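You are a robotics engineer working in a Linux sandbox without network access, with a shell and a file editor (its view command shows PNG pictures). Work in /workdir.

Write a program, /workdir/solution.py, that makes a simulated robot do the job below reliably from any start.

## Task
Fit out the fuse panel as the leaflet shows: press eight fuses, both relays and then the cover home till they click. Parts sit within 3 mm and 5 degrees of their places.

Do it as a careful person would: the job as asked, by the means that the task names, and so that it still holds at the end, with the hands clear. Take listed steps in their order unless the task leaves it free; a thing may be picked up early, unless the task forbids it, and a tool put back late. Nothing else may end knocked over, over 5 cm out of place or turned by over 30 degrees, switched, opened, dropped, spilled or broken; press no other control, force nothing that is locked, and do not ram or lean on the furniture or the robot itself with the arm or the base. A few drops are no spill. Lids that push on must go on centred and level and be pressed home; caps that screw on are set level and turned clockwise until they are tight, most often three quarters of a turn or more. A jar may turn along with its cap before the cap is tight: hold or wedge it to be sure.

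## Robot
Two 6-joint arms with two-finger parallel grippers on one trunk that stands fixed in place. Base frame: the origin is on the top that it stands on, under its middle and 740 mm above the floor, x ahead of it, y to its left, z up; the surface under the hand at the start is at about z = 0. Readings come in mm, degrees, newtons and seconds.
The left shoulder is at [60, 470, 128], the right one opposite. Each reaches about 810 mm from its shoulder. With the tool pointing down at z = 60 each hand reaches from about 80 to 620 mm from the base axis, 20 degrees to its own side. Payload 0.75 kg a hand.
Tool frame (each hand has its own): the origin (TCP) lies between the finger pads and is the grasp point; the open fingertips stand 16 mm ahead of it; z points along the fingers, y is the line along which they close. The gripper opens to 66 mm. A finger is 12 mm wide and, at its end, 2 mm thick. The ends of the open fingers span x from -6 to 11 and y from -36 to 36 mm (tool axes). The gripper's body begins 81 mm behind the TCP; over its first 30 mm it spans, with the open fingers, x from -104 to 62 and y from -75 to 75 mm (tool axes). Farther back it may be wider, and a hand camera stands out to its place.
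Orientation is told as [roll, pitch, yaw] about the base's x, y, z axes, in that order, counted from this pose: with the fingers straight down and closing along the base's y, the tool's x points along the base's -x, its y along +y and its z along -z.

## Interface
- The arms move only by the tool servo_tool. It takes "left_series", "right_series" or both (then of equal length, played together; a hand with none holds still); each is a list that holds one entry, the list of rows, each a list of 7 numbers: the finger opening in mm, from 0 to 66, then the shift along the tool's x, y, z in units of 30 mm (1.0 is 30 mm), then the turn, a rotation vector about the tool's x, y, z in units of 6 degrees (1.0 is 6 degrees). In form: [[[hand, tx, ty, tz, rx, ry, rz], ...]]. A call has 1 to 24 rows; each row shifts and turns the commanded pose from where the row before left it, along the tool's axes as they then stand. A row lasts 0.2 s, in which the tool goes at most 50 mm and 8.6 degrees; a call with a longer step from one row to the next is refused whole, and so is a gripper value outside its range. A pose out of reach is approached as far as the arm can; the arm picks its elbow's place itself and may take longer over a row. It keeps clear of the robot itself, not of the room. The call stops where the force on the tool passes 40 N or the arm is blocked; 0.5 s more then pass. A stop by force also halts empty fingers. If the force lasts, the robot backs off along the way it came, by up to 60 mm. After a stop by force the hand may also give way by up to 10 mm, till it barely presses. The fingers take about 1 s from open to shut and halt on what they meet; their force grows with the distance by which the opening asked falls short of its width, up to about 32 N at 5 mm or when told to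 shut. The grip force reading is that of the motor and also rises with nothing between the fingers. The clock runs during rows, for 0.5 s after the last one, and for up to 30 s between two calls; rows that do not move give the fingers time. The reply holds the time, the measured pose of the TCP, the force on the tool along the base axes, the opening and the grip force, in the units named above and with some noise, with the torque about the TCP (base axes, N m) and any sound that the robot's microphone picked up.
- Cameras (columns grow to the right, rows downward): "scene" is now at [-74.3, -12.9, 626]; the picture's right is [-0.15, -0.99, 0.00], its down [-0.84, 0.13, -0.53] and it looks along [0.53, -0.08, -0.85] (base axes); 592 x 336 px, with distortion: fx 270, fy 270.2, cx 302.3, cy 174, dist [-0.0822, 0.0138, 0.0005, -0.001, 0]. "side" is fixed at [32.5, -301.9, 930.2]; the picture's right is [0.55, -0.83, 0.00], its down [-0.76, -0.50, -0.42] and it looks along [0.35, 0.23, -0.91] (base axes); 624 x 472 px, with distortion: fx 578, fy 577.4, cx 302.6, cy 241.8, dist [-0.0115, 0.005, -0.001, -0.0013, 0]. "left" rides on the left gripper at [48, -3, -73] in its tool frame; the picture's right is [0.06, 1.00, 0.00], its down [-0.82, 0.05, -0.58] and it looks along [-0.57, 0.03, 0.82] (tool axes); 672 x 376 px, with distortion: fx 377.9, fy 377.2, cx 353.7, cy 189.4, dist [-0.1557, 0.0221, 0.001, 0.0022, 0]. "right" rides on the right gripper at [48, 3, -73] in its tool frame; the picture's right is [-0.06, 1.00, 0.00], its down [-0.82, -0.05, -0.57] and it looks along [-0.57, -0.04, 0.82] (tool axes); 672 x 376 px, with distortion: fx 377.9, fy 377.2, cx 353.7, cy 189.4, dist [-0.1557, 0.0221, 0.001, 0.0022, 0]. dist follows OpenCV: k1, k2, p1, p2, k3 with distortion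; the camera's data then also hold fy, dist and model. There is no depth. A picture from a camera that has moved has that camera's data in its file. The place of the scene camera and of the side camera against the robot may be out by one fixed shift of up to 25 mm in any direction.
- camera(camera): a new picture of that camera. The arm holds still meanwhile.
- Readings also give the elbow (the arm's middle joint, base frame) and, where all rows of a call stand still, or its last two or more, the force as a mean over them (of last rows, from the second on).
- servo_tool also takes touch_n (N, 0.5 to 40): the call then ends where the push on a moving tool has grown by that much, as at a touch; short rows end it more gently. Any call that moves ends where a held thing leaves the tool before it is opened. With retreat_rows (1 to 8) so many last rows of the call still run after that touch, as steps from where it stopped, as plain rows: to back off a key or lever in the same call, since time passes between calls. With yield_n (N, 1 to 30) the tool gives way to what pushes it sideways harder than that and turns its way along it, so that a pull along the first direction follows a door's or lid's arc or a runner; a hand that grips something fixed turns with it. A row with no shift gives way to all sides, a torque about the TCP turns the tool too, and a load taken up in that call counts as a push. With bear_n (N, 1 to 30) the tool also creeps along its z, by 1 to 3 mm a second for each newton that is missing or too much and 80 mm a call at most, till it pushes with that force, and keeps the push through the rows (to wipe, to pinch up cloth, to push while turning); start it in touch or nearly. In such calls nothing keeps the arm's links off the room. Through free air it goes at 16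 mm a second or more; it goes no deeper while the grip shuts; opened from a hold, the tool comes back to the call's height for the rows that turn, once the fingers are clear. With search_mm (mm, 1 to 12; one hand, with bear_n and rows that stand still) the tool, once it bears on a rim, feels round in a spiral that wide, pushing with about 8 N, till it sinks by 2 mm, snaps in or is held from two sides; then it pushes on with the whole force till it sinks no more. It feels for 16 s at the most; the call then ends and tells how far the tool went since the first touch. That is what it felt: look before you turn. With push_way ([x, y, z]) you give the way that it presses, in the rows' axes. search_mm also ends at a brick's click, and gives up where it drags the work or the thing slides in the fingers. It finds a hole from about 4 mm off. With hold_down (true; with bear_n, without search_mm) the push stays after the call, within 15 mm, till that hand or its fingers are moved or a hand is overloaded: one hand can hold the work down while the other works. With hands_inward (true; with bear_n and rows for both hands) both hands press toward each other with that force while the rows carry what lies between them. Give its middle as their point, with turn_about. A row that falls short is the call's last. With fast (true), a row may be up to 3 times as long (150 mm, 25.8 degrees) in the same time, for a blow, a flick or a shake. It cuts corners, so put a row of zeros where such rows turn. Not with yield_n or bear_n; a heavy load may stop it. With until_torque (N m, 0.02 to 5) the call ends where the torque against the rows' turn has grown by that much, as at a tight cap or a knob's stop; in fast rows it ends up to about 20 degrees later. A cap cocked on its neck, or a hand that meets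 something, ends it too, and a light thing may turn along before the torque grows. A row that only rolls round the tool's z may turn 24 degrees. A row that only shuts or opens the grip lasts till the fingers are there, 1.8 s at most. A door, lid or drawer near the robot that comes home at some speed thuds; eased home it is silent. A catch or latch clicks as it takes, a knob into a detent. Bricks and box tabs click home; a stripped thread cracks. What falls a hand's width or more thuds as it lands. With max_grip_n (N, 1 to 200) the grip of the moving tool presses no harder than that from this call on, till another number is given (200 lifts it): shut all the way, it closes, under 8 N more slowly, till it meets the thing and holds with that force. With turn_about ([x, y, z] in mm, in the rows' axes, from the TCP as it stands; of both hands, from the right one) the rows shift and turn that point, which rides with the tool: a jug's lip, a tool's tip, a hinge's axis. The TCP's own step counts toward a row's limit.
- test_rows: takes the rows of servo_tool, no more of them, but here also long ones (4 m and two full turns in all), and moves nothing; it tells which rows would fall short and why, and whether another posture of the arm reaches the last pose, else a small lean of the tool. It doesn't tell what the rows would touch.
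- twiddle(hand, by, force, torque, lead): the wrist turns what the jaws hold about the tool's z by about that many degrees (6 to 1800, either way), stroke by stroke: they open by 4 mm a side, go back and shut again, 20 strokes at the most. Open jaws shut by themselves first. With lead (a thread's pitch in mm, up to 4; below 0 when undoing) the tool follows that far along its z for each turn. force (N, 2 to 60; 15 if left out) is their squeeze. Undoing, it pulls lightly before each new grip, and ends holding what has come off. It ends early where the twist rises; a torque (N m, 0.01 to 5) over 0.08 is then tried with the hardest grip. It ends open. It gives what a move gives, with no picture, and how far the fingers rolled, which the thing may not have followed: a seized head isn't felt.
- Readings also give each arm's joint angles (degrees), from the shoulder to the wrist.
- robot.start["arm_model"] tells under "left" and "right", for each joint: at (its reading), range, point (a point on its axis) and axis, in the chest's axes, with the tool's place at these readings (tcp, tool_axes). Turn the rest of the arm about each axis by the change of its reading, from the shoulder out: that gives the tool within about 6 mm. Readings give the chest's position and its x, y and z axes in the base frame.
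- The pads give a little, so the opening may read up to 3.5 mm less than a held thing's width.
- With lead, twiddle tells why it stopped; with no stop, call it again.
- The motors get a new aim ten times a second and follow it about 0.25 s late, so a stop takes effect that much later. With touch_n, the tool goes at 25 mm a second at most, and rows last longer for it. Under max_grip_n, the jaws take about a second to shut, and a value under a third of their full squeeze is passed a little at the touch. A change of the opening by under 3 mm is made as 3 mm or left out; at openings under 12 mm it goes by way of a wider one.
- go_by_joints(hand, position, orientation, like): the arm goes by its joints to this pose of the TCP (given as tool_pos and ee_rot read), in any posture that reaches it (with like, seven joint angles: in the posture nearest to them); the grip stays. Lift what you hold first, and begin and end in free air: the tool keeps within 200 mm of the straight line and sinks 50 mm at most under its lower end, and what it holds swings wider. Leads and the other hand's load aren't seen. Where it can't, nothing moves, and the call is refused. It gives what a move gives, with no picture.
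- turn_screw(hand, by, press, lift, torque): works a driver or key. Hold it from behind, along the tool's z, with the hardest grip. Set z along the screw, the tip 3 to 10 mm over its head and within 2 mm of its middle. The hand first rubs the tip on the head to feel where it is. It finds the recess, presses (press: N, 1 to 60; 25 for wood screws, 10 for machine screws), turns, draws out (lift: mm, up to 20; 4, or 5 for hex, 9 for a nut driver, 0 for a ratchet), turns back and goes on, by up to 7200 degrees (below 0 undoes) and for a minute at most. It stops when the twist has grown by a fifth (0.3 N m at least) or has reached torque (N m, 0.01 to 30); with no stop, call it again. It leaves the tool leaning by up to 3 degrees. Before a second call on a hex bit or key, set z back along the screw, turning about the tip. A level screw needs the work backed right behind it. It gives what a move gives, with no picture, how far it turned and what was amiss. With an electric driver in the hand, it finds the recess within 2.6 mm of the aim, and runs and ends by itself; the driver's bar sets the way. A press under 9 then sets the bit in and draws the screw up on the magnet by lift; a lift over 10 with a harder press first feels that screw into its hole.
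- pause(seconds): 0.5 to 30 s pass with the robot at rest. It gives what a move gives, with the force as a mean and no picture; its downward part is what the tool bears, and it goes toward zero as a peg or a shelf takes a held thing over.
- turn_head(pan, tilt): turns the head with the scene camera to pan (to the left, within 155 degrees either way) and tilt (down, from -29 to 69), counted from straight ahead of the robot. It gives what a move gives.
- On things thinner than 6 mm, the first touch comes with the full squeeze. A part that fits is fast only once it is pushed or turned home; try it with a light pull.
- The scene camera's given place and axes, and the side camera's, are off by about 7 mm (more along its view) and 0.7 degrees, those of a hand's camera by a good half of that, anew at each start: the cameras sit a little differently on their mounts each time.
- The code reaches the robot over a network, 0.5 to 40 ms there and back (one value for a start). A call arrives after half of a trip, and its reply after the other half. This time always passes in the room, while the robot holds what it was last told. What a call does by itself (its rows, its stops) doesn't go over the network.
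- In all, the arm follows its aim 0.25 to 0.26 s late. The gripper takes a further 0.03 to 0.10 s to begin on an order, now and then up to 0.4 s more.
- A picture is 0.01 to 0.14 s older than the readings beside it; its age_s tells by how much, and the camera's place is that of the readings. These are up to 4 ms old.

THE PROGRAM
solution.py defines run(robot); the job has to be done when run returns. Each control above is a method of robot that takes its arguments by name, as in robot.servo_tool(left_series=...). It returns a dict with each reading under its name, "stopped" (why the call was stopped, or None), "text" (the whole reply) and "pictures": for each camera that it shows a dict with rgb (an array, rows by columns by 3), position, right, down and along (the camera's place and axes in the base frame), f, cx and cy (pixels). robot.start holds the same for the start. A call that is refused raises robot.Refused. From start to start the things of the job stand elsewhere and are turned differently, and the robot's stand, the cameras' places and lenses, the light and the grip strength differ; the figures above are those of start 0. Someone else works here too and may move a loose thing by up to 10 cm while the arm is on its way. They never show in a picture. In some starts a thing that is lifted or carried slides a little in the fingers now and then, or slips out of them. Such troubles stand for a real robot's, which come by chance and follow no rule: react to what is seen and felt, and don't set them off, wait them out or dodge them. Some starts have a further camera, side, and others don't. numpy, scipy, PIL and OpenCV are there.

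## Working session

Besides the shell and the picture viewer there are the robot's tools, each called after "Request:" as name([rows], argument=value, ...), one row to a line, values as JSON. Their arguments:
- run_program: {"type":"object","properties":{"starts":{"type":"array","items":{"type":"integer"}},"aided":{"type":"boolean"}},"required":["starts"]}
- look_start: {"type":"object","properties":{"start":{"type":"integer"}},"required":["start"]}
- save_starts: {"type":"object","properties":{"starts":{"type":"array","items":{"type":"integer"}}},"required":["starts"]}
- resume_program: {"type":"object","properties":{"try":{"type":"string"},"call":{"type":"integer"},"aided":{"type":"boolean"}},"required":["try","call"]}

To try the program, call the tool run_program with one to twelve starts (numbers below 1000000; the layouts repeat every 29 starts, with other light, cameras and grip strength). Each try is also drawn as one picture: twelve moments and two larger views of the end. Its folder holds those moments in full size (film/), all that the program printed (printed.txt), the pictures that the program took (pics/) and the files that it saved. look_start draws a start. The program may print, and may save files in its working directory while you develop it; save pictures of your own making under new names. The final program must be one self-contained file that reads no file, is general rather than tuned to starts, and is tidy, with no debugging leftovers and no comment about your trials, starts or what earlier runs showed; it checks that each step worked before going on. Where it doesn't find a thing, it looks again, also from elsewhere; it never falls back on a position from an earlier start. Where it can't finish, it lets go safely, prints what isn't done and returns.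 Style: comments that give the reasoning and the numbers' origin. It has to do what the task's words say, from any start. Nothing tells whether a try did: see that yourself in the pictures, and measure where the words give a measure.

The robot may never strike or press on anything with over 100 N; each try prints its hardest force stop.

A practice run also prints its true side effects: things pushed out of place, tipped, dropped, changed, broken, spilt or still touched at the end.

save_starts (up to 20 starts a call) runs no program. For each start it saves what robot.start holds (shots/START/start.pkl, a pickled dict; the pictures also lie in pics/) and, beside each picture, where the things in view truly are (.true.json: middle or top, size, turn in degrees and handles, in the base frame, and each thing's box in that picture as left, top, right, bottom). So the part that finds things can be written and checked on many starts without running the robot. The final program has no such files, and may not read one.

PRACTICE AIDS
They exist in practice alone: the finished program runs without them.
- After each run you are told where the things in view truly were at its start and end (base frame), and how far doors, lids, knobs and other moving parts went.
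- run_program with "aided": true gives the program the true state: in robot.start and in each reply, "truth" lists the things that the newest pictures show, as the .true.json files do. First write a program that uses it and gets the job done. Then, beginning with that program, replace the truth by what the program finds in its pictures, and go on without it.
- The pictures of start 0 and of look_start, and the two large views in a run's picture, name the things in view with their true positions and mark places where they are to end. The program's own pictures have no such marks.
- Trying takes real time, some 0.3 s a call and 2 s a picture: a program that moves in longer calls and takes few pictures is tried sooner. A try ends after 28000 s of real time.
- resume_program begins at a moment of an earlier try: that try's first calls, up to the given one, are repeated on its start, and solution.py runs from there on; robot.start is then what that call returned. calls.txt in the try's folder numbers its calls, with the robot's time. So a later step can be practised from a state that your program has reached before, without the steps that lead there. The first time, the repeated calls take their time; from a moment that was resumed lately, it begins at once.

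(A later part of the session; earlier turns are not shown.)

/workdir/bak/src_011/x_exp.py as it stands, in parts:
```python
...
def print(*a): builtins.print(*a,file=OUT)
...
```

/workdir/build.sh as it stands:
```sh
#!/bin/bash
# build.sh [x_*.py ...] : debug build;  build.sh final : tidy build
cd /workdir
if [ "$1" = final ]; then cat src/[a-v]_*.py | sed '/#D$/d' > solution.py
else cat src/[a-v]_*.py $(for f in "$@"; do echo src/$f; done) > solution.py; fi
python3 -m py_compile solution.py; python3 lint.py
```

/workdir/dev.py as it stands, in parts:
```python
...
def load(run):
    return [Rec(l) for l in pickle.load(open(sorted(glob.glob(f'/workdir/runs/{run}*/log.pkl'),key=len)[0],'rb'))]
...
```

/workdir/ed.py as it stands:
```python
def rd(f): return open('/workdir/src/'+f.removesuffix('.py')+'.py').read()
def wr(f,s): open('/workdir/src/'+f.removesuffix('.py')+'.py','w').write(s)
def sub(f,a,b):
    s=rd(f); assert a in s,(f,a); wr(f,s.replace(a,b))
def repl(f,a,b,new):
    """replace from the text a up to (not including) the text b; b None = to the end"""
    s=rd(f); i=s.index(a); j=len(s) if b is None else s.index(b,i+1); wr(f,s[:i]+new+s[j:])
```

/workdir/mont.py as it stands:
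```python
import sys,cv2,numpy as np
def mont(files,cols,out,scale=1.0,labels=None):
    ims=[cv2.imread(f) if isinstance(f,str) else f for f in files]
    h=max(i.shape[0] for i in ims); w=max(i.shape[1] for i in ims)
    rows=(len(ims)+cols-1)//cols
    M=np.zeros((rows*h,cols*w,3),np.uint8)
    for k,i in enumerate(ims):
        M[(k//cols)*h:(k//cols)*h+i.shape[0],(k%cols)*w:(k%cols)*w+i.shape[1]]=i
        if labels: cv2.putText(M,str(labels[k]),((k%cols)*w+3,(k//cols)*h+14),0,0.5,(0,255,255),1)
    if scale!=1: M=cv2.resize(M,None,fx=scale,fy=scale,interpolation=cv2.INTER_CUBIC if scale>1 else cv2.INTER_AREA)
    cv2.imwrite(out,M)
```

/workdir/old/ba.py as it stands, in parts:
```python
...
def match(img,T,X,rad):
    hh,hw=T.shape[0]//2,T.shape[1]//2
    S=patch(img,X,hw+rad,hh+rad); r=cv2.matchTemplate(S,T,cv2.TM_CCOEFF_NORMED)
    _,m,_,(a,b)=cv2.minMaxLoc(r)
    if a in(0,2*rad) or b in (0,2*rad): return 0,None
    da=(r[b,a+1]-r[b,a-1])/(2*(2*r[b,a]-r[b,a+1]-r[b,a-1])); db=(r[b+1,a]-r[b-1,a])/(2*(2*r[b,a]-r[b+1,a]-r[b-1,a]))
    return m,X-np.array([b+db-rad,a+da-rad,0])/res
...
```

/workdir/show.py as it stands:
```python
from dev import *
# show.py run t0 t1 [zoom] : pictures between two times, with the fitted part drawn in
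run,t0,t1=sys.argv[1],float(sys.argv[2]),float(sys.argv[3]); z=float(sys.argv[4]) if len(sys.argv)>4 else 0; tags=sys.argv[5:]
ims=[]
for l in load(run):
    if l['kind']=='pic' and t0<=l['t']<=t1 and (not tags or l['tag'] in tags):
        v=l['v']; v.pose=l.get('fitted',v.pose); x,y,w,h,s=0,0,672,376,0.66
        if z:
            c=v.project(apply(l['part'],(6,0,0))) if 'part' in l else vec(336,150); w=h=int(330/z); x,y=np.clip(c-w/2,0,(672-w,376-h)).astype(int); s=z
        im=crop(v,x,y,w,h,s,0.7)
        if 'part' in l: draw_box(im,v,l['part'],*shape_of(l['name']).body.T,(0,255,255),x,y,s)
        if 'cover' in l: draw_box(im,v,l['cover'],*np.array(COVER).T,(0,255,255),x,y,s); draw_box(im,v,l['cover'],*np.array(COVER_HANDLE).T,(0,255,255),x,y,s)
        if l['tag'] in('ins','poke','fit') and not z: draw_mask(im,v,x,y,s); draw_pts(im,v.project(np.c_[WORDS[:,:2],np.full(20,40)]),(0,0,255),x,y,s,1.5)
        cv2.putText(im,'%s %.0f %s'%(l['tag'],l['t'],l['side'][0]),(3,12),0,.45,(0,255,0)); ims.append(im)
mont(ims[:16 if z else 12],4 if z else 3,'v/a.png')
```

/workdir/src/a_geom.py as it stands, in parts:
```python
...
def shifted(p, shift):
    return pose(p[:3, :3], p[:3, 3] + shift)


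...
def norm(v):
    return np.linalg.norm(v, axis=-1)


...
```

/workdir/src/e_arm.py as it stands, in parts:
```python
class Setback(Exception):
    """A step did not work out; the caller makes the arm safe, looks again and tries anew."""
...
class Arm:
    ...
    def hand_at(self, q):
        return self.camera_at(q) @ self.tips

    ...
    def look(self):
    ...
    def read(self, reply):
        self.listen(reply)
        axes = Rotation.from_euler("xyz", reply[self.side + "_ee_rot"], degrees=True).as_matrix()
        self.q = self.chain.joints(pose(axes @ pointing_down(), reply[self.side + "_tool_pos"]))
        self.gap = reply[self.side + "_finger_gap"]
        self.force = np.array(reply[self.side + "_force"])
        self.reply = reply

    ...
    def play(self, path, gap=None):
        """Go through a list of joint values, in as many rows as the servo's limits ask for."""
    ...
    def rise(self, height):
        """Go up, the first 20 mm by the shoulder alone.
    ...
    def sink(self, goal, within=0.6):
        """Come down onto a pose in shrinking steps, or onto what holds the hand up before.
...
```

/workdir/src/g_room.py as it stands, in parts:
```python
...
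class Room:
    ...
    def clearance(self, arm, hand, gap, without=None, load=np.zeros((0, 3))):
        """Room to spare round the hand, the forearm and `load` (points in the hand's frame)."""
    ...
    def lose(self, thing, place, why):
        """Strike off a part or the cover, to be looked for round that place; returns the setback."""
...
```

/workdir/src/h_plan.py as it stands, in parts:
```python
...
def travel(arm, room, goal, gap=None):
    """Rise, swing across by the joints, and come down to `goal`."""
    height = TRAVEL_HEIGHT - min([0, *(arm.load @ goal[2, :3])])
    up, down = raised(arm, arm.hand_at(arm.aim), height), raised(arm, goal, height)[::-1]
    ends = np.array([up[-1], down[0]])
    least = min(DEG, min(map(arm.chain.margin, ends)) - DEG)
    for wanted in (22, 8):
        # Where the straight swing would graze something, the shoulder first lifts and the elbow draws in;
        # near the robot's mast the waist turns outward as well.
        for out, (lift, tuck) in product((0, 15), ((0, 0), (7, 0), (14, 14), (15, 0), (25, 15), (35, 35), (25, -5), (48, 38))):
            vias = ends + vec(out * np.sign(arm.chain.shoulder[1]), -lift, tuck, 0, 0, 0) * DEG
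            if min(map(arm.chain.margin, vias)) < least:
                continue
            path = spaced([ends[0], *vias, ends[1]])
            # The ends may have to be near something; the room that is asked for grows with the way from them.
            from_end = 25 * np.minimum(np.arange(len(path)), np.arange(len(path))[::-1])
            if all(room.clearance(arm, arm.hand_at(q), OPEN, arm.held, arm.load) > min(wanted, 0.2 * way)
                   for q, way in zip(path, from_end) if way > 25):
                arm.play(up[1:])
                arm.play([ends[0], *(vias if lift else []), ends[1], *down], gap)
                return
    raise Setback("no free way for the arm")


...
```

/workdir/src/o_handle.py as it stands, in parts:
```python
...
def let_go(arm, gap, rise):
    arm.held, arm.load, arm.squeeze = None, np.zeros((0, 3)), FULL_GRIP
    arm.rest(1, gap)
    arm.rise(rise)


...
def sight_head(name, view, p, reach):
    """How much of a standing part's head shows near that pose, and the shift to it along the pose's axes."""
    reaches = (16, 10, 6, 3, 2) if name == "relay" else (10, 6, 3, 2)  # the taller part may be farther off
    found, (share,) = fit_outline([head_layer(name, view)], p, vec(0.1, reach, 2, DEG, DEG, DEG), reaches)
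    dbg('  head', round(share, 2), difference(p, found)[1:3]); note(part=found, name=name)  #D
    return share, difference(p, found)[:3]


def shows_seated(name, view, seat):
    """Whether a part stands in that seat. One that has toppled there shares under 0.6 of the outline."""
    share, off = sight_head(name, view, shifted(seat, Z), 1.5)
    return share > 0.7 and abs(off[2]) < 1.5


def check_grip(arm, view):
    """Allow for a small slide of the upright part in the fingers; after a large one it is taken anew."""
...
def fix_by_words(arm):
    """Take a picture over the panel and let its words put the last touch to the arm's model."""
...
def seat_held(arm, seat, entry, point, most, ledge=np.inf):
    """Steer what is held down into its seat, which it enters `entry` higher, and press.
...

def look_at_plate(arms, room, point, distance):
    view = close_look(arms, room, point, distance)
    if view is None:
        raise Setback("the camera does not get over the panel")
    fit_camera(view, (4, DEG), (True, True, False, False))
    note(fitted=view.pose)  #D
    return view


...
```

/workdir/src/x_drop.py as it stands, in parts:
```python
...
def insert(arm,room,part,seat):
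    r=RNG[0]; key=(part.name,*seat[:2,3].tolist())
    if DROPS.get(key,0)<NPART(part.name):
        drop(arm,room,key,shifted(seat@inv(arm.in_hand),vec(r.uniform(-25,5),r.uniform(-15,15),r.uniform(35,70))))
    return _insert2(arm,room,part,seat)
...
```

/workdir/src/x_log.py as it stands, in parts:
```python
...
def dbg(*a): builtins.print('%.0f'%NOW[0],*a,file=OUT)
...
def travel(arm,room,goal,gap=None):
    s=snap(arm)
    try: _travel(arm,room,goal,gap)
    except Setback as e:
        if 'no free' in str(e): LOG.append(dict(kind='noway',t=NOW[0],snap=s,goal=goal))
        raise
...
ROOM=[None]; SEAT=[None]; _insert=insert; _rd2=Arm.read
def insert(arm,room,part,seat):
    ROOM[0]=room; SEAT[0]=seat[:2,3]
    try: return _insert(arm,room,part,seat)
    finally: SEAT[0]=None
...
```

Request:
resume_program(try="037_start141", call=825, aided=true)

```text
start 141: the program ran to its end; ended at 1106 s after 1 calls; force stops 0; side effects: none; picture: runs/038_start141/film.png
truly, at the start (base frame, mm): red blade fuse middle [284.0, -415.0, 3.0], turned -6.0 degrees; blue blade fuse middle [281.0, -251.0, 3.0], turned -173.0 degrees; orange blade fuse middle [470.0, 28.0, 3.0], turned 178.0 degrees; green blade fuse middle [229.0, -183.0, 3.0], turned 49.0 degrees; brown blade fuse middle [464.0, -265.0, 3.0], turned -73.0 degrees; yellow blade fuse middle [371.0, -270.0, 3.0], turned -129.0 degrees; red blade fuse middle [419.0, -455.0, 3.0], turned 133.0 degrees; blue blade fuse middle [478.0, -338.0, 3.0], turned 53.0 degrees; relay middle [541.0, -412.0, 8.0], turned -39.0 degrees; relay middle [202.0, -125.0, 8.0], turned -19.0 degrees; clear panel cover middle [251.0, 73.0, 28.0], turned 5.0 degrees; food mill bowl middle [377.0,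 515.0, 66.0], turned -90.0 degrees; purple blade fuse middle [301.0, -303.0, 18.0], turned -93.0 degrees; fuse holder middle [320.0, -325.0, 9.0], turned -93.0 degrees; white blade fuse middle [227.0, -342.0, 18.0], turned -93.0 degrees; leaflet middle [629.0, 490.0, 133.0], turned -90.0 degrees
truly, at the end (base frame, mm): red blade fuse middle [338.0, -104.0, 40.0], turned 90.0 degrees; blue blade fuse middle [338.0, -137.0, 41.0], turned 90.0 degrees; orange blade fuse middle [385.0, -104.0, 40.0], turned 90.0 degrees; green blade fuse middle [385.0, -137.0, 41.0], turned 90.0 degrees; brown blade fuse middle [338.0, -38.0, 41.0], turned 90.0 degrees; yellow blade fuse middle [338.0, -71.0, 40.0], turned 90.0 degrees; red blade fuse middle [385.0, -38.0, 40.0], turned 90.0 degrees; blue blade fuse middle [385.0, -71.0, 40.0], turned 90.0 degrees; relay middle [385.0, -178.0, 47.0], turned 90.0 degrees; relay middle [338.0, -178.0, 46.0], turned 90.0 degrees; clear panel cover middle [251.0, 73.0, 28.0], turned 5.0 degrees; purple blade fuse middle [301.0, -303.0, 18.0], turned -93.0 degrees; fuse holder middle [320.0, -325.0, 9.0], turned -93.0 degrees; food mill bowl middle [377.0, 515.0, 66.0], turned -90.0 degrees; white blade fuse middle [227.0, -342.0, 18.0], turned -93.0 degrees; leaflet middle [630.0, -126.0, 133.0], turned -89.0 degrees
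{'name': 'green blade fuse', 'centre': [385.0, -137.0, 41.0], 'size': [19.0, 5.0, 19.0], 'yaw': 90.0, 'tilt': 5, 'foot_top_z': [31.0, 51.0]}
{'name': 'brown blade fuse', 'centre': [338.0, -38.0, 41.0], 'size': [19.0, 5.0, 19.0], 'yaw': 90.0, 'tilt': 3, 'foot_top_z': [31.0, 51.0]}
```

Request:
resume_program(try="037_start141", call=843, aided=true)

```text
start 141: the program ran to its end; ended at 1124 s after 1 calls; force stops 0; side effects: pn cover is still touched; picture: runs/039_start141/film.png
truly, at the start (base frame, mm): red blade fuse middle [284.0, -415.0, 3.0], turned -6.0 degrees; blue blade fuse middle [281.0, -251.0, 3.0], turned -173.0 degrees; orange blade fuse middle [470.0, 28.0, 3.0], turned 178.0 degrees; green blade fuse middle [229.0, -183.0, 3.0], turned 49.0 degrees; brown blade fuse middle [464.0, -265.0, 3.0], turned -73.0 degrees; yellow blade fuse middle [371.0, -270.0, 3.0], turned -129.0 degrees; red blade fuse middle [419.0, -455.0, 3.0], turned 133.0 degrees; blue blade fuse middle [478.0, -338.0, 3.0], turned 53.0 degrees; relay middle [541.0, -412.0, 8.0], turned -39.0 degrees; relay middle [202.0, -125.0, 8.0], turned -19.0 degrees; clear panel cover middle [251.0, 73.0, 28.0], turned 5.0 degrees; food mill bowl middle [377.0, 515.0, 66.0], turned -90.0 degrees; purple blade fuse middle [301.0, -303.0, 18.0], turned -93.0 degrees; fuse holder middle [320.0, -325.0, 9.0], turned -93.0 degrees; white blade fuse middle [227.0, -342.0, 18.0], turned -93.0 degrees; leaflet middle [629.0, 490.0, 133.0], turned -90.0 degrees
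truly, at the end (base frame, mm): red blade fuse middle [338.0, -104.0, 40.0], turned 90.0 degrees; blue blade fuse middle [338.0, -137.0, 41.0], turned 90.0 degrees; orange blade fuse middle [385.0, -104.0, 40.0], turned 90.0 degrees; green blade fuse middle [385.0, -137.0, 41.0], turned 90.0 degrees; brown blade fuse middle [338.0, -38.0, 41.0], turned 90.0 degrees; yellow blade fuse middle [338.0, -71.0, 40.0], turned 90.0 degrees; red blade fuse middle [385.0, -38.0, 40.0], turned 90.0 degrees; blue blade fuse middle [385.0, -71.0, 40.0], turned 90.0 degrees; relay middle [385.0, -178.0, 47.0], turned 90.0 degrees; clear panel cover middle [255.0, 75.0, 81.0], turned 5.0 degrees; food mill bowl middle [377.0, 515.0, 66.0], turned -90.0 degrees; mill paddle middle [325.0, 275.0, 62.0], turned -90.0 degrees; brass crank nut middle [410.0, 240.0, 16.0], turned -90.0 degrees; mill parts board middle [365.0, 275.0, 10.0], turned -90.0 degrees; thumb nut middle [465.0, 235.0, 16.0], turned -90.0 degrees; bearing sleeve middle [410.0, 310.0, 32.0], turned -90.0 degrees
{'name': 'green blade fuse', 'centre': [385.0, -137.0, 41.0], 'size': [19.0, 5.0, 19.0], 'yaw': 90.0, 'tilt': 5, 'foot_top_z': [31.0, 51.0]}
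{'name': 'brown blade fuse', 'centre': [338.0, -38.0, 41.0], 'size': [19.0, 5.0, 19.0], 'yaw': 90.0, 'tilt': 3, 'foot_top_z': [31.0, 51.0]}
```

```bash
cd /workdir && cat mv2.py; python3 mv2.py 037_start141 1120 1135 | cut -c1-170; python3 show.py 037_start141 1121 1148
```

```text
from dev import *
run,t0,t1=sys.argv[1],float(sys.argv[2]),float(sys.argv[3])
for l in load(run):
    if l['kind']=='mv' and t0<=l['t']<=t1: print('%.1f'%l['t'],l['side'][0],l['hand'][:3,3].round(1),'q',(l['q']/DEG).round(1),'lag',(l['aim']-l['q'])/DEG,l['F'],l['gap'])
1120.1 r [-107.3  184.    45.7] q [ 75.5  48.4  46.7 -14.5  81.8  71.3] lag [-0.01 -1.41 -1.03 -0.21  0.31  0.14] [ 3.1 16.   0.3] 36.0
1120.9 r [-106.8  184.4   45. ] q [ 75.4  48.4  46.9 -14.4  81.4  71.6] lag [-0.08 -0.25 -2.03 -0.28  0.77 -0.09] [-0.2 -2.4  0.1] 36.0
1122.0 r [-106.6  184.8   45.9] q [ 75.4  48.5  46.5 -14.4  81.6  71.4] lag [-0.07 -0.34 -1.7  -0.3   0.56  0.08] [ -3.7 -11.4  -0.3] 11.3
1123.0 r [-105.5  185.8   75.4] q [ 75.4  48.7  40.6 -14.4  87.3  70.3] lag [-0.04 -0.52 -1.46 -0.17  0.41 -0.03] [ -2.9 -13.7  -4.1] 11.3
1123.9 r [-103.   186.1   98.4] q [ 75.2  49.3  35.  -14.4  92.   69.3] lag [ 0.17 -0.4  -1.16 -0.13  0.22  0.09] [ -4.6 -16.9  -5.2] 11.3
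1127.7 r [  0.9  -0.5 109.3] q [ 54.3  32.6  63.3  -9.9  96.9 143.9] lag [ 0.27 -2.02 -0.09 -0.08 -0.01  0.08] [ 8.5 10.8  0.3] 11.3
1128.5 r [ -1.2   2.3 107.5] q [ 54.7  31.6  65.1  -9.8  94.6 144.6] lag [ 0.38 -2.21  0.08 -0.14 -0.22  0.23] [ 9.4 12.4 -0.3] 11.3
1129.3 r [-0.4  1.5 97.7] q [ 54.6  31.7  66.9  -9.8  92.5 144.7] lag [ 0.14 -1.47 -0.46 -0.18  0.37  0.31] [ 2.   3.4 -3.4] 11.3
1130.1 r [-1.   1.  97.9] q [ 54.6  31.6  67.   -9.8  92.7 144.7] lag [ 0.12 -1.2  -0.44 -0.21  0.05  0.36] [ 0.1  1.3 -2.1] 11.3
1130.8 r [-0.5  1.7 97.8] q [ 54.6  31.6  67.   -9.8  92.4 144.7] lag [ 0.08 -0.99 -1.02 -0.2   0.1   0.44] [-2.  -2.3 -1.7] 11.3
1131.6 r [ 1.3  1.6 97. ] q [ 54.4  31.6  67.1  -9.9  92.  145.1] lag [ 0.21 -0.95 -0.45 -0.14  0.3   0.08] [-0.3  0.  -1.1] 11.3
1132.3 r [ 0.5  1.1 96. ] q [ 54.5  31.5  67.4  -9.9  91.9 145. ] lag [ 0.55 -2.06 -0.38 -0.11  0.26  0.35] [ 8.1 10.8 -1. ] 11.3
1133.2 r [-1.6  2.8 94.3] q [ 54.8  31.4  67.9  -9.9  91.3 145.3] lag [ 0.31 -0.76 -0.28 -0.11  0.1   0.15] [-1.4 -1.3 -0.3] 11.3
1133.9 r [-1.2  2.2 94.2] q [ 54.7  31.4  67.8  -9.9  91.5 145.1] lag [-0.07 -1.23 -0.17 -0.13 -0.06  0.13] [-4.1 -5.8 -3.3] 11.3
1134.6 r [-0.2  1.7 92.7] q [ 54.6  31.4  68.2 -10.   91.  145.1] lag [-0.08 -0.78 -0.39 -0.11  0.18  0.08] [4.3 6.  1.8] 11.3
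```

Request:
resume_program(try="037_start141", call=866, aided=true)

```text
start 141: the program ran to its end; ended at 1142 s after 1 calls; force stops 0; side effects: pn cover is still touched; picture: runs/040_start141/film.png
truly, at the start (base frame, mm): red blade fuse middle [284.0, -415.0, 3.0], turned -6.0 degrees; blue blade fuse middle [281.0, -251.0, 3.0], turned -173.0 degrees; orange blade fuse middle [470.0, 28.0, 3.0], turned 178.0 degrees; green blade fuse middle [229.0, -183.0, 3.0], turned 49.0 degrees; brown blade fuse middle [464.0, -265.0, 3.0], turned -73.0 degrees; yellow blade fuse middle [371.0, -270.0, 3.0], turned -129.0 degrees; red blade fuse middle [419.0, -455.0, 3.0], turned 133.0 degrees; blue blade fuse middle [478.0, -338.0, 3.0], turned 53.0 degrees; relay middle [541.0, -412.0, 8.0], turned -39.0 degrees; relay middle [202.0, -125.0, 8.0], turned -19.0 degrees; clear panel cover middle [251.0, 73.0, 28.0], turned 5.0 degrees; food mill bowl middle [377.0, 515.0, 66.0], turned -90.0 degrees; purple blade fuse middle [301.0, -303.0, 18.0], turned -93.0 degrees; fuse holder middle [320.0, -325.0, 9.0], turned -93.0 degrees; white blade fuse middle [227.0, -342.0, 18.0], turned -93.0 degrees; leaflet middle [629.0, 490.0, 133.0], turned -90.0 degrees
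truly, at the end (base frame, mm): red blade fuse middle [338.0, -104.0, 40.0], turned 90.0 degrees; blue blade fuse middle [338.0, -137.0, 41.0], turned 90.0 degrees; orange blade fuse middle [385.0, -104.0, 40.0], turned 90.0 degrees; green blade fuse middle [385.0, -137.0, 41.0], turned 90.0 degrees; brown blade fuse middle [338.0, -39.0, 42.0], turned 90.0 degrees; yellow blade fuse middle [338.0, -71.0, 40.0], turned 90.0 degrees; red blade fuse middle [385.0, -38.0, 40.0], turned 90.0 degrees; blue blade fuse middle [385.0, -71.0, 40.0], turned 90.0 degrees; relay middle [385.0, -178.0, 47.0], turned 90.0 degrees; relay middle [338.0, -178.0, 46.0], turned 90.0 degrees; clear panel cover middle [355.0, -110.0, 59.0], turned -90.0 degrees; purple blade fuse middle [301.0, -303.0, 18.0], turned -93.0 degrees; food mill bowl middle [377.0, 515.0, 66.0], turned -90.0 degrees; fuse holder middle [320.0, -325.0, 9.0], turned -93.0 degrees; leaflet middle [630.0, -126.0, 133.0], turned -89.0 degrees; white blade fuse middle [227.0, -342.0, 18.0], turned -93.0 degrees
{'name': 'green blade fuse', 'centre': [385.0, -137.0, 41.0], 'size': [19.0, 5.0, 19.0], 'yaw': 90.0, 'tilt': 5, 'foot_top_z': [31.0, 51.0]}
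{'name': 'brown blade fuse', 'centre': [338.0, -39.0, 42.0], 'size': [19.0, 5.0, 19.0], 'yaw': 90.0, 'tilt': 9, 'foot_top_z': [31.0, 52.0]}
```

View /workdir/v/a.png

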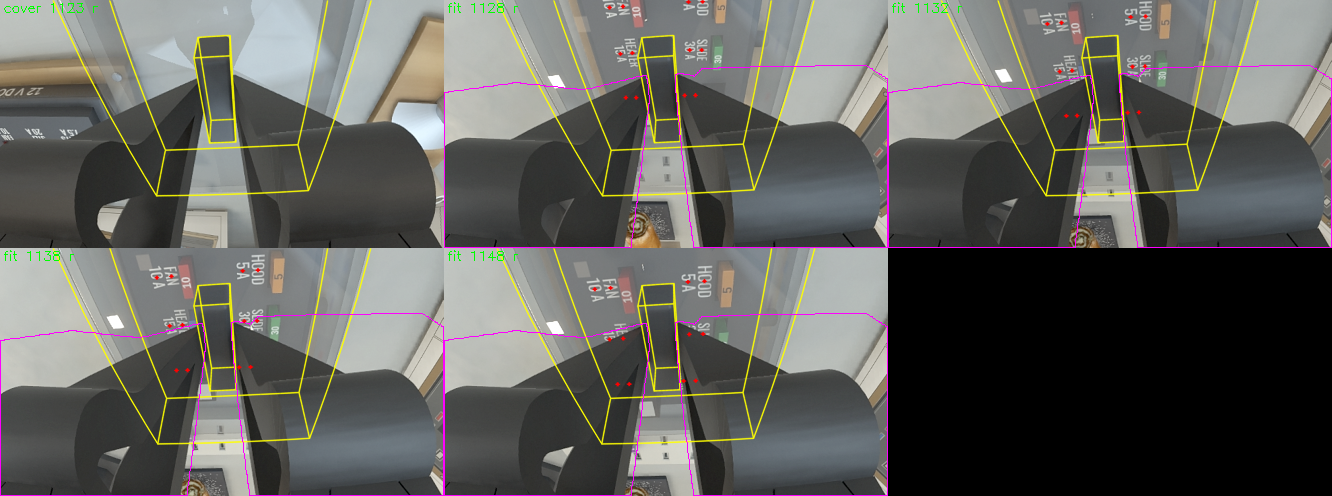

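Request:
resume_program(try="037_start141", call=845, aided=true)

```text
start 141: the program ran to its end; ended at 1128 s after 1 calls; force stops 0; side effects: pn cover is still touched; picture: runs/041_start141/film.png
truly, at the start (base frame, mm): red blade fuse middle [284.0, -415.0, 3.0], turned -6.0 degrees; blue blade fuse middle [281.0, -251.0, 3.0], turned -173.0 degrees; orange blade fuse middle [470.0, 28.0, 3.0], turned 178.0 degrees; green blade fuse middle [229.0, -183.0, 3.0], turned 49.0 degrees; brown blade fuse middle [464.0, -265.0, 3.0], turned -73.0 degrees; yellow blade fuse middle [371.0, -270.0, 3.0], turned -129.0 degrees; red blade fuse middle [419.0, -455.0, 3.0], turned 133.0 degrees; blue blade fuse middle [478.0, -338.0, 3.0], turned 53.0 degrees; relay middle [541.0, -412.0, 8.0], turned -39.0 degrees; relay middle [202.0, -125.0, 8.0], turned -19.0 degrees; clear panel cover middle [251.0, 73.0, 28.0], turned 5.0 degrees; food mill bowl middle [377.0, 515.0, 66.0], turned -90.0 degrees; purple blade fuse middle [301.0, -303.0, 18.0], turned -93.0 degrees; fuse holder middle [320.0, -325.0, 9.0], turned -93.0 degrees; white blade fuse middle [227.0, -342.0, 18.0], turned -93.0 degrees; leaflet middle [629.0, 490.0, 133.0], turned -90.0 degrees
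truly, at the end (base frame, mm): red blade fuse middle [338.0, -104.0, 40.0], turned 90.0 degrees; blue blade fuse middle [338.0, -137.0, 41.0], turned 90.0 degrees; orange blade fuse middle [385.0, -104.0, 40.0], turned 90.0 degrees; green blade fuse middle [385.0, -137.0, 41.0], turned 90.0 degrees; brown blade fuse middle [338.0, -39.0, 42.0], turned 90.0 degrees; yellow blade fuse middle [338.0, -71.0, 40.0], turned 90.0 degrees; red blade fuse middle [385.0, -38.0, 40.0], turned 90.0 degrees; blue blade fuse middle [385.0, -71.0, 40.0], turned 90.0 degrees; relay middle [385.0, -178.0, 47.0], turned 90.0 degrees; relay middle [338.0, -178.0, 46.0], turned 90.0 degrees; clear panel cover middle [355.0, -113.0, 91.0], turned -89.0 degrees; food mill bowl middle [377.0, 515.0, 66.0], turned -90.0 degrees; purple blade fuse middle [301.0, -303.0, 18.0], turned -93.0 degrees; fuse holder middle [320.0, -325.0, 9.0], turned -93.0 degrees; leaflet middle [630.0, -126.0, 133.0], turned -89.0 degrees; white blade fuse middle [227.0, -342.0, 18.0], turned -93.0 degrees
{'name': 'green blade fuse', 'centre': [385.0, -137.0, 41.0], 'size': [19.0, 5.0, 19.0], 'yaw': 90.0, 'tilt': 5, 'foot_top_z': [31.0, 51.0]}
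{'name': 'brown blade fuse', 'centre': [338.0, -39.0, 42.0], 'size': [19.0, 5.0, 19.0], 'yaw': 90.0, 'tilt': 9, 'foot_top_z': [31.0, 52.0]}
```

```bash
cd /workdir && python3 - <<'E'
import glob,re
for f in sorted(glob.glob('runs/0[23]*/out.txt')):
    L=open(f).read().split('\n')
    for i,l in enumerate(L):
        if 'has not clicked' in l:
            B=L[max(i-45,0):i]; g=lambda k,n=1:[re.sub(r' +',' ',x)[4:75] for x in B if k in x][-n:]
            nm=[x for x in L[:i] if re.match(r'\d+ take',x)][-1].split()
            print(f[5:-8],nm[2],nm[-2],'|',g(' down')[0],'|',g(' press')[0],'|',(g('true',4) or [''])[0][:24],'|',g(' fix')[0][:24],'|',g(' head')[0])
E
python3 - <<'E'
import sys; sys.path.insert(0,'/workdir')
from dev import *
import collections
S=collections.defaultdict(list)
for s in (130,133,137,141):
    prev=None
    for l in load('037_start%d'%s):
        if l['kind']=='mv':
            if prev is not None and prev['side']==l['side'] and norm((l['hand']-prev['hand'])[:3,3])>80: S[l['tag']].append(l['aimed'][2,3]-l['hand'][2,3])
            prev=l
for k,v in S.items(): print(k,len(v),np.percentile(v,(5,50,95,100)).round(1))
E
```

```text
021_start22 blue right | down 5.1 [-0.07 0.52] 6.7 [-1.2 -7.1 1.6] | press 21 [29.3 40.17 46.37] [ -6.2 -11. 33.5] 17.9 |  | fix 3 [ 0.39 -0.06 0.56  | head 1.0 [-1.6 -0.79]
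021_start6 blue right |  down 2.9 [-1.22 2.53] 5.0 [-2. 6.4 7.5] |  press 24 [-20.87 -24.67 43.37] [-5.8 -1.3 34.6] 17.8 |  |  fix 8 [ 0.19 1. 1.56 -0 |  head 0.41 [-0.01 -1.97]
023_start34 green right | down 2.9 [0.06 1.91] 4.8 [3.4 8.1 3.2] | press 24 [ 26.38 -28.81 44.78] [-4.2 -4.4 37.4] 18.3 |  | fix 4 [ 0.46 -0.09 0.16  | head 1.0 [ 1.47 -0.73]
023_start64 green right | down 2.5 [ 0.45 -0.06] 4.1 [-1. -1. 6.4] | press 21 [ 28.39 -26.32 43.51] [-4.1 -7.9 35.4] 17.9 |  | fix 4 [ 0.12 -0.61 0.53  | head 0.99 [-0.39 -0.54]
033_start119 brown left |  down 2.2 [ 0.09 -1.22] 4.0 [ 0. -5.4 7.5] |  press 21 [-20.09 71.24 43.38] [-0.1 3.2 34.3] 17.9 |  true [ 0. -1. 2.] 1 0.0 |  fix 7 [0.06 0.29 0.25 0 |  head 0.95 [0.42 0.09]
033_start121 brown right | down 2.6 [-0.22 0.4 ] 4.2 [-1. 0.7 5.9] | press 18 [-19.43 72.61 44.15] [ -5. -10.9 31.7] 18.0 | true [0. 0. 2.] 4 0.0 ha | fix 7 [0.04 0.07 0.11 0. | head 0.87 [-0.65 0.66]
034_start116 green right | down 2.6 [0.13 0.83] 4.5 [-3.1 -1.2 9.4] | press 18 [ 26.94 -26.94 44.26] [-5. -6.7 34. ] 17.8 | true [0. 1. 1.] 3 0.0 ha | fix 2 [-0.22 -0.42 0.22  | head 1.0 [-0.23 0.57]
034_start118 green right | down 3.2 [0.27 0.24] 4.9 [-1. -1.7 8.7] | press 18 [ 28.73 -26.94 44.7 ] [-2.9 -4.1 33.3] 17.8 | true [0. 1. 2.] 1 0.0 ha | fix 0 [0. 0. 0. 0. 0. 0. | head 1.0 [ 0.07 -0.81]
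034_start123 green right | down 1.8 [ 0.66 -0.04] 3.5 [-1.1 -2.2 9.2] | press 21 [ 28.19 -27.01 45.39] [-1.9 -4.2 36.8] 17.8 | true [0. 0. 2.] 1 0.0 ha | fix 2 [-0.15 -0.23 0.43  | head 1.0 [-0.66 -0.11]
035_start119 brown left |  down 2.0 [-0.03 -1.63] 3.8 [-3.4 -3.4 7.8] |  press 21 [-19.66 70.91 43.48] [-3.4 1.3 34.4] 17.9 |  true [ 0. -1. 2.] 1 0.0 |  fix 7 [ 0.01 -0.22 0.19 |  head 0.93 [0.53 0.14]
035_start120 brown left |  down 1.3 [-0.3 -1.25] 3.3 [-3.5 5. 10. ] |  press 18 [-19.73 71.58 43.22] [-5. 13.7 31.7] 17.9 |  true [ 0. -1. 2.] 3 0.0 |  fix 9 [ 0.14 -0.25 0.23 |  head 0.88 [ 0.34 -0.75]
037_start133 orange right | down 3.3 [-0.76 1.23] 5.0 [-3.1 1.8 7.8] | press 18 [25.95 6.42 45.25] [-4.7 -1.6 33. ] 17.9 | true [-1. 0. 2.] 4 1.0 h | fix 3 [-0.47 0.28 0.22 - | head 1.0 [-0.25 0.84]
037_start134 red right | down 2.4 [ 0.74 -0.62] 4.1 [-2.6 -9.7 4.7] | press 21 [-19.54 6.43 44.41] [-4.1 -8.8 35.5] 18.0 | true [0. 1. 1.] 1 -1.0 h | fix 11 [-0.11 -0.01 0.03 | head 1.0 [-0.59 -0.15]
037_start141 green right | down 2.7 [0.15 0.78] 4.5 [-4.3 -0.2 11.9] | press 18 [ 28.96 -26.66 45.06] [-6.4 -9.6 35.7] 18.0 | true [0. 1. 2.] 1 1.0 ha | fix 2 [-0.24 -0.64 0.22  | head 1.0 [-1.25 -1.13]
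cal 40 [ 2.9  9.3 40.3 40.8]
leaflet 4 [ 8.   9.3 11.1 11.3]
search 126 [-0.1  7.7 20.2 31.4]
pick 33 [-65.    0.7   7.6  13.3]
put 93 [-114.9    4.1   24.9   33.1]
ins 58 [ 1.   3.5 21.5 28.7]
take 23 [-66.6   0.5   4.8   6.4]
review 6 [ 1.2  7.8 10.2 10.3]
cover 2 [-11.3  -2.5   6.3   7.3]
fit 12 [-14.3  14.4  20.7  21.4]
safe 1 [-37.3 -37.3 -37.3 -37.3]
```

```bash
cd /workdir && python3 - <<'E'
from ed import *
repl('h_plan','    for wanted in (22, 8):','        # Where the straight swing','''    # The soft arm trails up to 20 mm below its aim. Only where nothing else will do is that left out.
    for wanted, sag in ((22, 20), (8, 20), (8, 0)):
''')
sub('h_plan','room.clearance(arm, arm.hand_at(q), OPEN, arm.held, arm.load) > min(wanted, 0.2 * way)','room.clearance(arm, shifted(arm.hand_at(q), -Z * sag), OPEN, arm.held, arm.load) > min(wanted, 0.2 * way)')
sub('h_plan','                arm.play(up[1:])\n','''                if (wanted, sag) != (22, 20): dbg('  TIGHT', wanted, sag, out, lift, tuck)  #D
                arm.play(up[1:])
''')
repl('o_handle','def insert(','def look_at_plate','''def ease_in(arm, seat, entry):
    """Half a mm off, a part's body catches on the rim of the socket's shallow pocket: shift it and press again."""
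    name, clicks, view = arm.held.name, arm.clicks, fix_by_words(arm)
    if not shows_seated(name, view, seat):
        raise Setback("the part has toppled in the fingers")
    back = -0.5 * np.sign(sight_head(name, view, shifted(seat, 2 * Z), 1.5)[1][1]) * seat[:3, 1]
    for shift in (back, -back, 2 * back):
        if arm.clicks == clicks:
            dbg('  EASE', shift)  #D
            seat_held(arm, shifted(seat, shift), entry, seat[:3, 3], 21)


def insert(arm, room, part, seat):
    """Stand the held part in its socket, press it till it clicks and let go. Returns a view of it there."""
    entry = PLATE_TOP + part.shape.whole[0, 1] - part.shape.seated  # this high over its seat the pins meet the plate
    TAG[0] = 'ins'  #D
    # Over the far row the fingers hide most of the words, so the first look is from between the rows.
    lookout = shifted(seat @ inv(arm.in_hand), vec(min(-seat[0, 3], 0), 0, entry + 14))
    travel(arm, room, shifted(lookout, Z * 8))
    arm.sink(lookout, 1.5)
    fix_by_words(arm)
    misses, measured, clicks = [], arm.in_hand, arm.clicks
    while len(misses) < 4:
        aimed = shifted(seat, likeliest_slot(misses))
        arm.sink(shifted(aimed @ inv(arm.in_hand), Z * (entry + 4)))
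        arm.in_hand = measured
        check_grip(arm, fix_by_words(arm))
        # Pins that are in their slots have sunk to 4.6 mm over the seat by 15 N.
        clicked, met = seat_held(arm, aimed, entry, seat[:3, 3], 24, ledge=4.8)
        if clicked or (arm.hand @ arm.in_hand)[2, 3] < seat[2, 3] + 4:
            break
        misses.append(met + aimed[:3, 3] - seat[:3, 3])
        dbg('  MISSED', misses[-1], likeliest_slot(misses)); arm.look()  #D
        arm.rise(20)
    else:
        raise Setback("the pins do not find their slots")
    if not clicked:
        ease_in(arm, seat, entry)
    let_go(arm, part.shape.leave_gap, 40)
    part.pose, part.home = seat, arm.clicks > clicks
    if not part.home:
        raise room.lose(part, part.middle, "the part stands in its socket but has not clicked")
    TAG[0] = 'up'  #D
    view = fix_by_words(arm)
    arm.trim = np.eye(4)
    return view


''')
E
cat > src/x_tilt.py <<'E'

# test hook: aim beside the middle of the socket, so that parts stall on the rim
RNG=np.random.default_rng(3); _slot=likeliest_slot
def likeliest_slot(misses):
    return _slot(misses) if misses else vec(RNG.uniform(-.4,.4),RNG.choice((-0.8,0.8)),0)
Job.close=lambda s:None
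E
./build.sh x_log.py x_tilt.py
```

```text
ATTR? arm __dict__ 2234
ATTR? room __dict__ 2236
```

Request:
run_program(starts=[141,119,134], aided=true)

```text
start 141: the program ran to its end; ended at 1057 s after 832 calls; force stops 0; side effects: none; picture: runs/042_start141/film.png
truly, at the start (base frame, mm): red blade fuse middle [284.0, -415.0, 3.0], turned -6.0 degrees; blue blade fuse middle [281.0, -251.0, 3.0], turned -173.0 degrees; orange blade fuse middle [470.0, 28.0, 3.0], turned 178.0 degrees; green blade fuse middle [229.0, -183.0, 3.0], turned 49.0 degrees; brown blade fuse middle [464.0, -265.0, 3.0], turned -73.0 degrees; yellow blade fuse middle [371.0, -270.0, 3.0], turned -129.0 degrees; red blade fuse middle [419.0, -455.0, 3.0], turned 133.0 degrees; blue blade fuse middle [478.0, -338.0, 3.0], turned 53.0 degrees; relay middle [541.0, -412.0, 8.0], turned -39.0 degrees; relay middle [202.0, -125.0, 8.0], turned -19.0 degrees; clear panel cover middle [251.0, 73.0, 28.0], turned 5.0 degrees; food mill bowl middle [377.0, 515.0, 66.0], turned -90.0 degrees; purple blade fuse middle [301.0, -303.0, 18.0], turned -93.0 degrees; fuse holder middle [320.0, -325.0, 9.0], turned -93.0 degrees; white blade fuse middle [227.0, -342.0, 18.0], turned -93.0 degrees; leaflet middle [629.0, 490.0, 133.0], turned -90.0 degrees
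truly, at the end (base frame, mm): red blade fuse middle [338.0, -104.0, 41.0], turned 90.0 degrees; blue blade fuse middle [338.0, -137.0, 41.0], turned 90.0 degrees; orange blade fuse middle [385.0, -104.0, 41.0], turned 90.0 degrees; green blade fuse middle [385.0, -137.0, 41.0], turned 90.0 degrees; brown blade fuse middle [338.0, -38.0, 40.0], turned 90.0 degrees; yellow blade fuse middle [338.0, -71.0, 40.0], turned 90.0 degrees; red blade fuse middle [385.0, -38.0, 40.0], turned 90.0 degrees; blue blade fuse middle [385.0, -71.0, 40.0], turned 90.0 degrees; relay middle [385.0, -178.0, 46.0], turned 90.0 degrees; relay middle [338.0, -178.0, 47.0], turned 90.0 degrees; clear panel cover middle [251.0, 73.0, 28.0], turned 5.0 degrees; food mill bowl middle [377.0, 515.0, 66.0], turned -90.0 degrees; small pumpkin roll middle [265.0, -570.0, 37.0], turned -90.0 degrees; sugared slate board middle [265.0, -570.0, 4.0], turned -90.0 degrees; white blade fuse middle [226.0, -342.0, 18.0], turned -93.0 degrees; fuse holder middle [319.0, -326.0, 9.0], turned -93.0 degrees
VERDICT [('clear', 0, 0, None)] [1. 1.]

start 119: the program ran to its end; ended at 1249 s after 907 calls; force stops 0; side effects: none; picture: runs/042_start119/film.png
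truly, at the start (base frame, mm): red blade fuse middle [498.0, -288.0, 3.0], turned -120.0 degrees; blue blade fuse middle [186.0, 55.0, 3.0], turned -33.0 degrees; orange blade fuse middle [486.0, 6.0, 3.0], turned -47.0 degrees; green blade fuse middle [404.0, -321.0, 3.0], turned -149.0 degrees; brown blade fuse middle [193.0, -114.0, 3.0], turned -5.0 degrees; yellow blade fuse middle [438.0, -18.0, 3.0], turned 85.0 degrees; red blade fuse middle [253.0, -136.0, 3.0], turned 139.0 degrees; blue blade fuse middle [182.0, -258.0, 3.0], turned -46.0 degrees; relay middle [446.0, -311.0, 8.0], turned 177.0 degrees; relay middle [500.0, -81.0, 8.0], turned -98.0 degrees; clear panel cover middle [364.0, 185.0, 28.0], turned 175.0 degrees; white blade fuse middle [263.0, -231.0, 18.0], turned -90.0 degrees; purple blade fuse middle [335.0, -189.0, 18.0], turned -90.0 degrees; fuse holder middle [355.0, -210.0, 9.0], turned -90.0 degrees; leaflet middle [629.0, -10.0, 133.0], turned -90.0 degrees; brass crank nut middle [410.0, 340.0, 16.0], turned -90.0 degrees
truly, at the end (base frame, mm): red blade fuse middle [338.0, -5.0, 41.0], turned 90.0 degrees; blue blade fuse middle [338.0, -37.0, 40.0], turned 90.0 degrees; orange blade fuse middle [385.0, -4.0, 41.0], turned 90.0 degrees; green blade fuse middle [385.0, -37.0, 40.0], turned 90.0 degrees; brown blade fuse middle [338.0, 62.0, 41.0], turned 90.0 degrees; yellow blade fuse middle [338.0, 29.0, 41.0], turned 90.0 degrees; red blade fuse middle [385.0, 62.0, 40.0], turned 90.0 degrees; blue blade fuse middle [385.0, 29.0, 40.0], turned 90.0 degrees; relay middle [338.0, -78.0, 48.0], turned 90.0 degrees; relay middle [385.0, -78.0, 46.0], turned 90.0 degrees; clear panel cover middle [364.0, 185.0, 28.0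], turned 175.0 degrees; small pumpkin roll middle [265.0, -470.0, 37.0], turned -90.0 degrees; mill paddle middle [325.0, 375.0, 62.0], turned -90.0 degrees; food mill bowl middle [377.0, 615.0, 66.0], turned -90.0 degrees; sugared slate board middle [265.0, -470.0, 4.0], turned -90.0 degrees; bearing sleeve middle [410.0, 410.0, 32.0], turned -90.0 degrees
VERDICT [('clear', 0, 0, None)] [2. 2.]

start 134: the program ran to its end; ended at 1253 s after 914 calls; force stops 0; side effects: none; picture: runs/042_start134/film.png
truly, at the start (base frame, mm): red blade fuse middle [333.0, -194.0, 3.0], turned 151.0 degrees; blue blade fuse middle [242.0, -54.0, 3.0], turned 40.0 degrees; orange blade fuse middle [246.0, 11.0, 3.0], turned -62.0 degrees; green blade fuse middle [468.0, -60.0, 3.0], turned -71.0 degrees; brown blade fuse middle [487.0, -137.0, 3.0], turned -24.0 degrees; yellow blade fuse middle [441.0, -138.0, 3.0], turned 46.0 degrees; red blade fuse middle [251.0, -344.0, 3.0], turned 36.0 degrees; blue blade fuse middle [244.0, -176.0, 3.0], turned -29.0 degrees; relay middle [473.0, -14.0, 8.0], turned 164.0 degrees; relay middle [446.0, 44.0, 13.0], turned -47.0 degrees; clear panel cover middle [346.0, 157.0, 28.0], turned 9.0 degrees; purple blade fuse middle [335.0, -239.0, 18.0], turned -90.0 degrees; white blade fuse middle [263.0, -281.0, 18.0], turned -90.0 degrees; fuse holder middle [355.0, -260.0, 9.0], turned -90.0 degrees; brass crank nut middle [410.0, 290.0, 16.0], turned -90.0 degrees; thumb nut middle [465.0, 285.0, 16.0], turned -90.0 degrees
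truly, at the end (base frame, mm): red blade fuse middle [385.0, 12.0, 40.0], turned 90.0 degrees; blue blade fuse middle [338.0, -87.0, 41.0], turned 90.0 degrees; orange blade fuse middle [385.0, -54.0, 40.0], turned 90.0 degrees; green blade fuse middle [385.0, -87.0, 40.0], turned 90.0 degrees; brown blade fuse middle [338.0, 12.0, 41.0], turned 90.0 degrees; yellow blade fuse middle [338.0, -21.0, 40.0], turned 90.0 degrees; red blade fuse middle [338.0, -54.0, 41.0], turned 90.0 degrees; blue blade fuse middle [385.0, -21.0, 41.0], turned 90.0 degrees; relay middle [385.0, -128.0, 47.0], turned 90.0 degrees; relay middle [338.0, -128.0, 47.0], turned 90.0 degrees; clear panel cover middle [346.0, 157.0, 28.0], turned 9.0 degrees; small pumpkin roll middle [265.0, -520.0, 37.0], turned -90.0 degrees; food mill bowl middle [377.0, 565.0, 66.0], turned -90.0 degrees; sugared slate board middle [265.0, -520.0, 4.0], turned -90.0 degrees; mill paddle middle [325.0, 325.0, 62.0], turned -90.0 degrees; bearing sleeve middle [410.0, 360.0, 32.0], turned -90.0 degrees
Setback: the fingers shut on nothing
Setback: the fingers landed on something
VERDICT [('clear', 0, 0, None)] [1. 3.]
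```

```bash
cd /workdir && for s in 141 119 134; do echo == $s; grep -h "EASE\|MISSED\|TIGHT\|SETBACK\|LEANS" runs/042_start$s/out.txt | cut -c1-70 | tr '\n' ';'; echo; grep FINAL runs/042_start$s/out.txt | sed 's/.*array(\[//; s/ //g' | tr '\n' ' '; echo; done; grep -h -B5 -A16 "EASE" runs/042_start*/out.txt | sed 's/  */ /g' | cut -c1-90 | grep -v " down\|press" | head -70
```

```text
== 141
664   EASE [-0.  -0.5 -0. ];670   EASE [0.  0.5 0. ];674   EASE [-0. -1. -0.];
0.,0.,1.]),0,0.0,'green') 0.,0.,1.]),1,0.0,'orange') 0.,0.,0.]),1,0.0,'blue') 0.,0.,0.]),0,0.0,'red') 0.,0.,1.]),1,0.0,'blue') 0.,0.,1.]),1,0.0,'red') 0.,0.,0.]),0,0.0,'yellow') 0.,0.,0.]),1,0.0,'brown') 0.,0.,0.]),0,0.0,'relay') 0.,0.,1.]),1,0.0,'relay') 1057FINALclear00None 
== 119

0.,0.,0.]),1,0.0,'green') 0.,0.,1.]),1,0.0,'orange') 0.,0.,0.]),0,0.0,'blue') 0.,0.,0.]),1,0.0,'red') 0.,0.,0.]),0,0.0,'blue') 0.,-1.,1.]),1,0.0,'red') 0.,0.,1.]),2,0.0,'yellow') 0.,0.,1.]),2,0.0,'brown') 0.,0.,0.]),0,0.0,'relay') 0.,0.,2.]),1,0.0,'relay') 1249FINALclear00None 
== 134
338 SETBACK the fingers shut on nothing;1062   EASE [0.  0.5 0. ];1095 SETBACK the fingers landed on something;
0.,0.,0.]),1,0.0,'green') 0.,0.,0.]),0,0.0,'orange') 0.,0.,1.]),1,0.0,'blue') 0.,0.,0.]),1,0.0,'red') 0.,0.,1.]),1,0.0,'blue') 0.,0.,1.]),3,0.0,'red') 0.,0.,0.]),0,0.0,'yellow') 0.,0.,1.]),1,0.0,'brown') 0.,0.,1.]),1,0.0,'relay') 0.,0.,1.]),1,0.0,'relay') 1253FINALclear00None 
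1062 true [0. 1. 2.] 1 0.0 hand [ 30.44 -68.66 53.99] roll -0.4 gap 21.3
1062 fix 2 [ 0.17 -0.2 -0.21 -0.15 0.02 0.2 ]
1062 head 0.82 [ 0.57 -1.37]
1062 head 1.0 [ 0.5 -0.98]
1062 EASE [0. 0.5 0. ]
1063 true [0. 1. 2.] 1 0.0 hand [ 30.58 -68.4 54.27] roll -0.2 gap 21.3
1064 true [0. 1. 2.] 1 0.0 hand [ 30.66 -68.43 54.26] roll 0.0 gap 21.3
1064 true [0. 1. 2.] 1 1.0 hand [ 30.66 -68.41 54.27] roll 0.0 gap 21.3
1065 true [0. 1. 2.] 2 1.0 hand [ 30.65 -68.47 54.37] roll 0.1 gap 21.3
1066 true [0. 1. 2.] 2 1.0 hand [ 30.75 -68.47 54.27] roll 0.0 gap 21.3
1066 heard snap
1066 true [0. 0. 1.] 1 1.0 hand [ 30.82 -68.9 53.25] roll 0.4 gap 21.3
1067 true [0. 0. 1.] 1 1.0 hand [ 30.74 -68.69 53.16] roll 0.3 gap 21.3
1068 true [0. 0. 1.] 1 0.0 hand [ 30.63 -68.8 53.14] roll 0.5 gap 37.2
1069 true [0. 0. 1.] 1 0.0 hand [ 32.94 -67.04 70.99] roll -1.6 gap 37.2
--
664 true [0. 1. 2.] 3 0.0 hand [-20.71 -26.47 44.07] roll -0.0 gap 18.0
664 fix 10 [-0.02 -0.01 0.1 -0.11 0.02 0.04]
664 head 0.97 [-0.56 0.78]
664 head 0.94 [-0.76 1.19]
664 EASE [-0. -0.5 -0. ]
665 true [0. 1. 2.] 3 0.0 hand [-20.52 -26.45 44.05] roll -0.1 gap 18.0
666 true [0. 1. 2.] 1 0.0 hand [-19.7 -26.59 44.07] roll -0.1 gap 18.0
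667 true [0. 1. 2.] 1 0.0 hand [-19.47 -26.6 44.09] roll -0.1 gap 18.0
667 true [0. 1. 2.] 1 0.0 hand [-19.42 -26.65 44.02] roll 0.0 gap 18.0
668 true [0. 1. 1.] 1 0.0 hand [-19.49 -26.64 44.04] roll 0.2 gap 18.0
669 true [0. 1. 1.] 1 0.0 hand [-19.39 -26.66 44.04] roll 0.1 gap 18.0
670 true [0. 1. 2.] 1 0.0 hand [-19.4 -26.59 44.03] roll -0.1 gap 18.0
670 EASE [0. 0.5 0. ]
670 true [0. 1. 2.] 1 0.0 hand [-19.26 -26.55 44. ] roll 0.1 gap 18.0
671 true [0. 1. 2.] 2 0.0 hand [-19.18 -26.54 44.08] roll -0.1 gap 18.0
672 true [0. 1. 2.] 2 0.0 hand [-19.08 -26.44 43.98] roll 0.0 gap 18.0
672 true [0. 1. 1.] 2 0.0 hand [-19.03 -26.45 43.91] roll 0.2 gap 18.0
673 true [0. 1. 1.] 2 0.0 hand [-19.14 -26.47 43.9 ] roll 0.2 gap 18.0
674 true [0. 1. 2.] 2 0.0 hand [-19.01 -26.5 43.92] roll -0.0 gap 18.0
674 EASE [-0. -1. -0.]
675 true [0. 1. 2.] 2 0.0 hand [-18.9 -26.51 43.98] roll -0.1 gap 18.0
675 true [0. 1. 2.] 3 0.0 hand [-18.91 -26.63 43.97] roll -0.1 gap 18.0
676 true [0. 1. 2.] 2 0.0 hand [-18.9 -26.61 43.98] roll -0.1 gap 18.0
677 true [0. 1. 2.] 2 0.0 hand [-19.01 -26.62 43.97] roll -0.1 gap 18.0
678 true [0. 1. 2.] 2 0.0 hand [-18.98 -26.62 43.99] roll 0.0 gap 18.0
678 true [0. 1. 2.] 2 0.0 hand [-18.95 -26.55 44. ] roll 0.1 gap 18.0
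679 true [0. 1. 1.] 2 0.0 hand [-18.95 -26.53 44.01] roll 0.1 gap 18.0
680 true [0. 1. 1.] 2 0.0 hand [-18.92 -26.65 44.02] roll 0.1 gap 18.0
```

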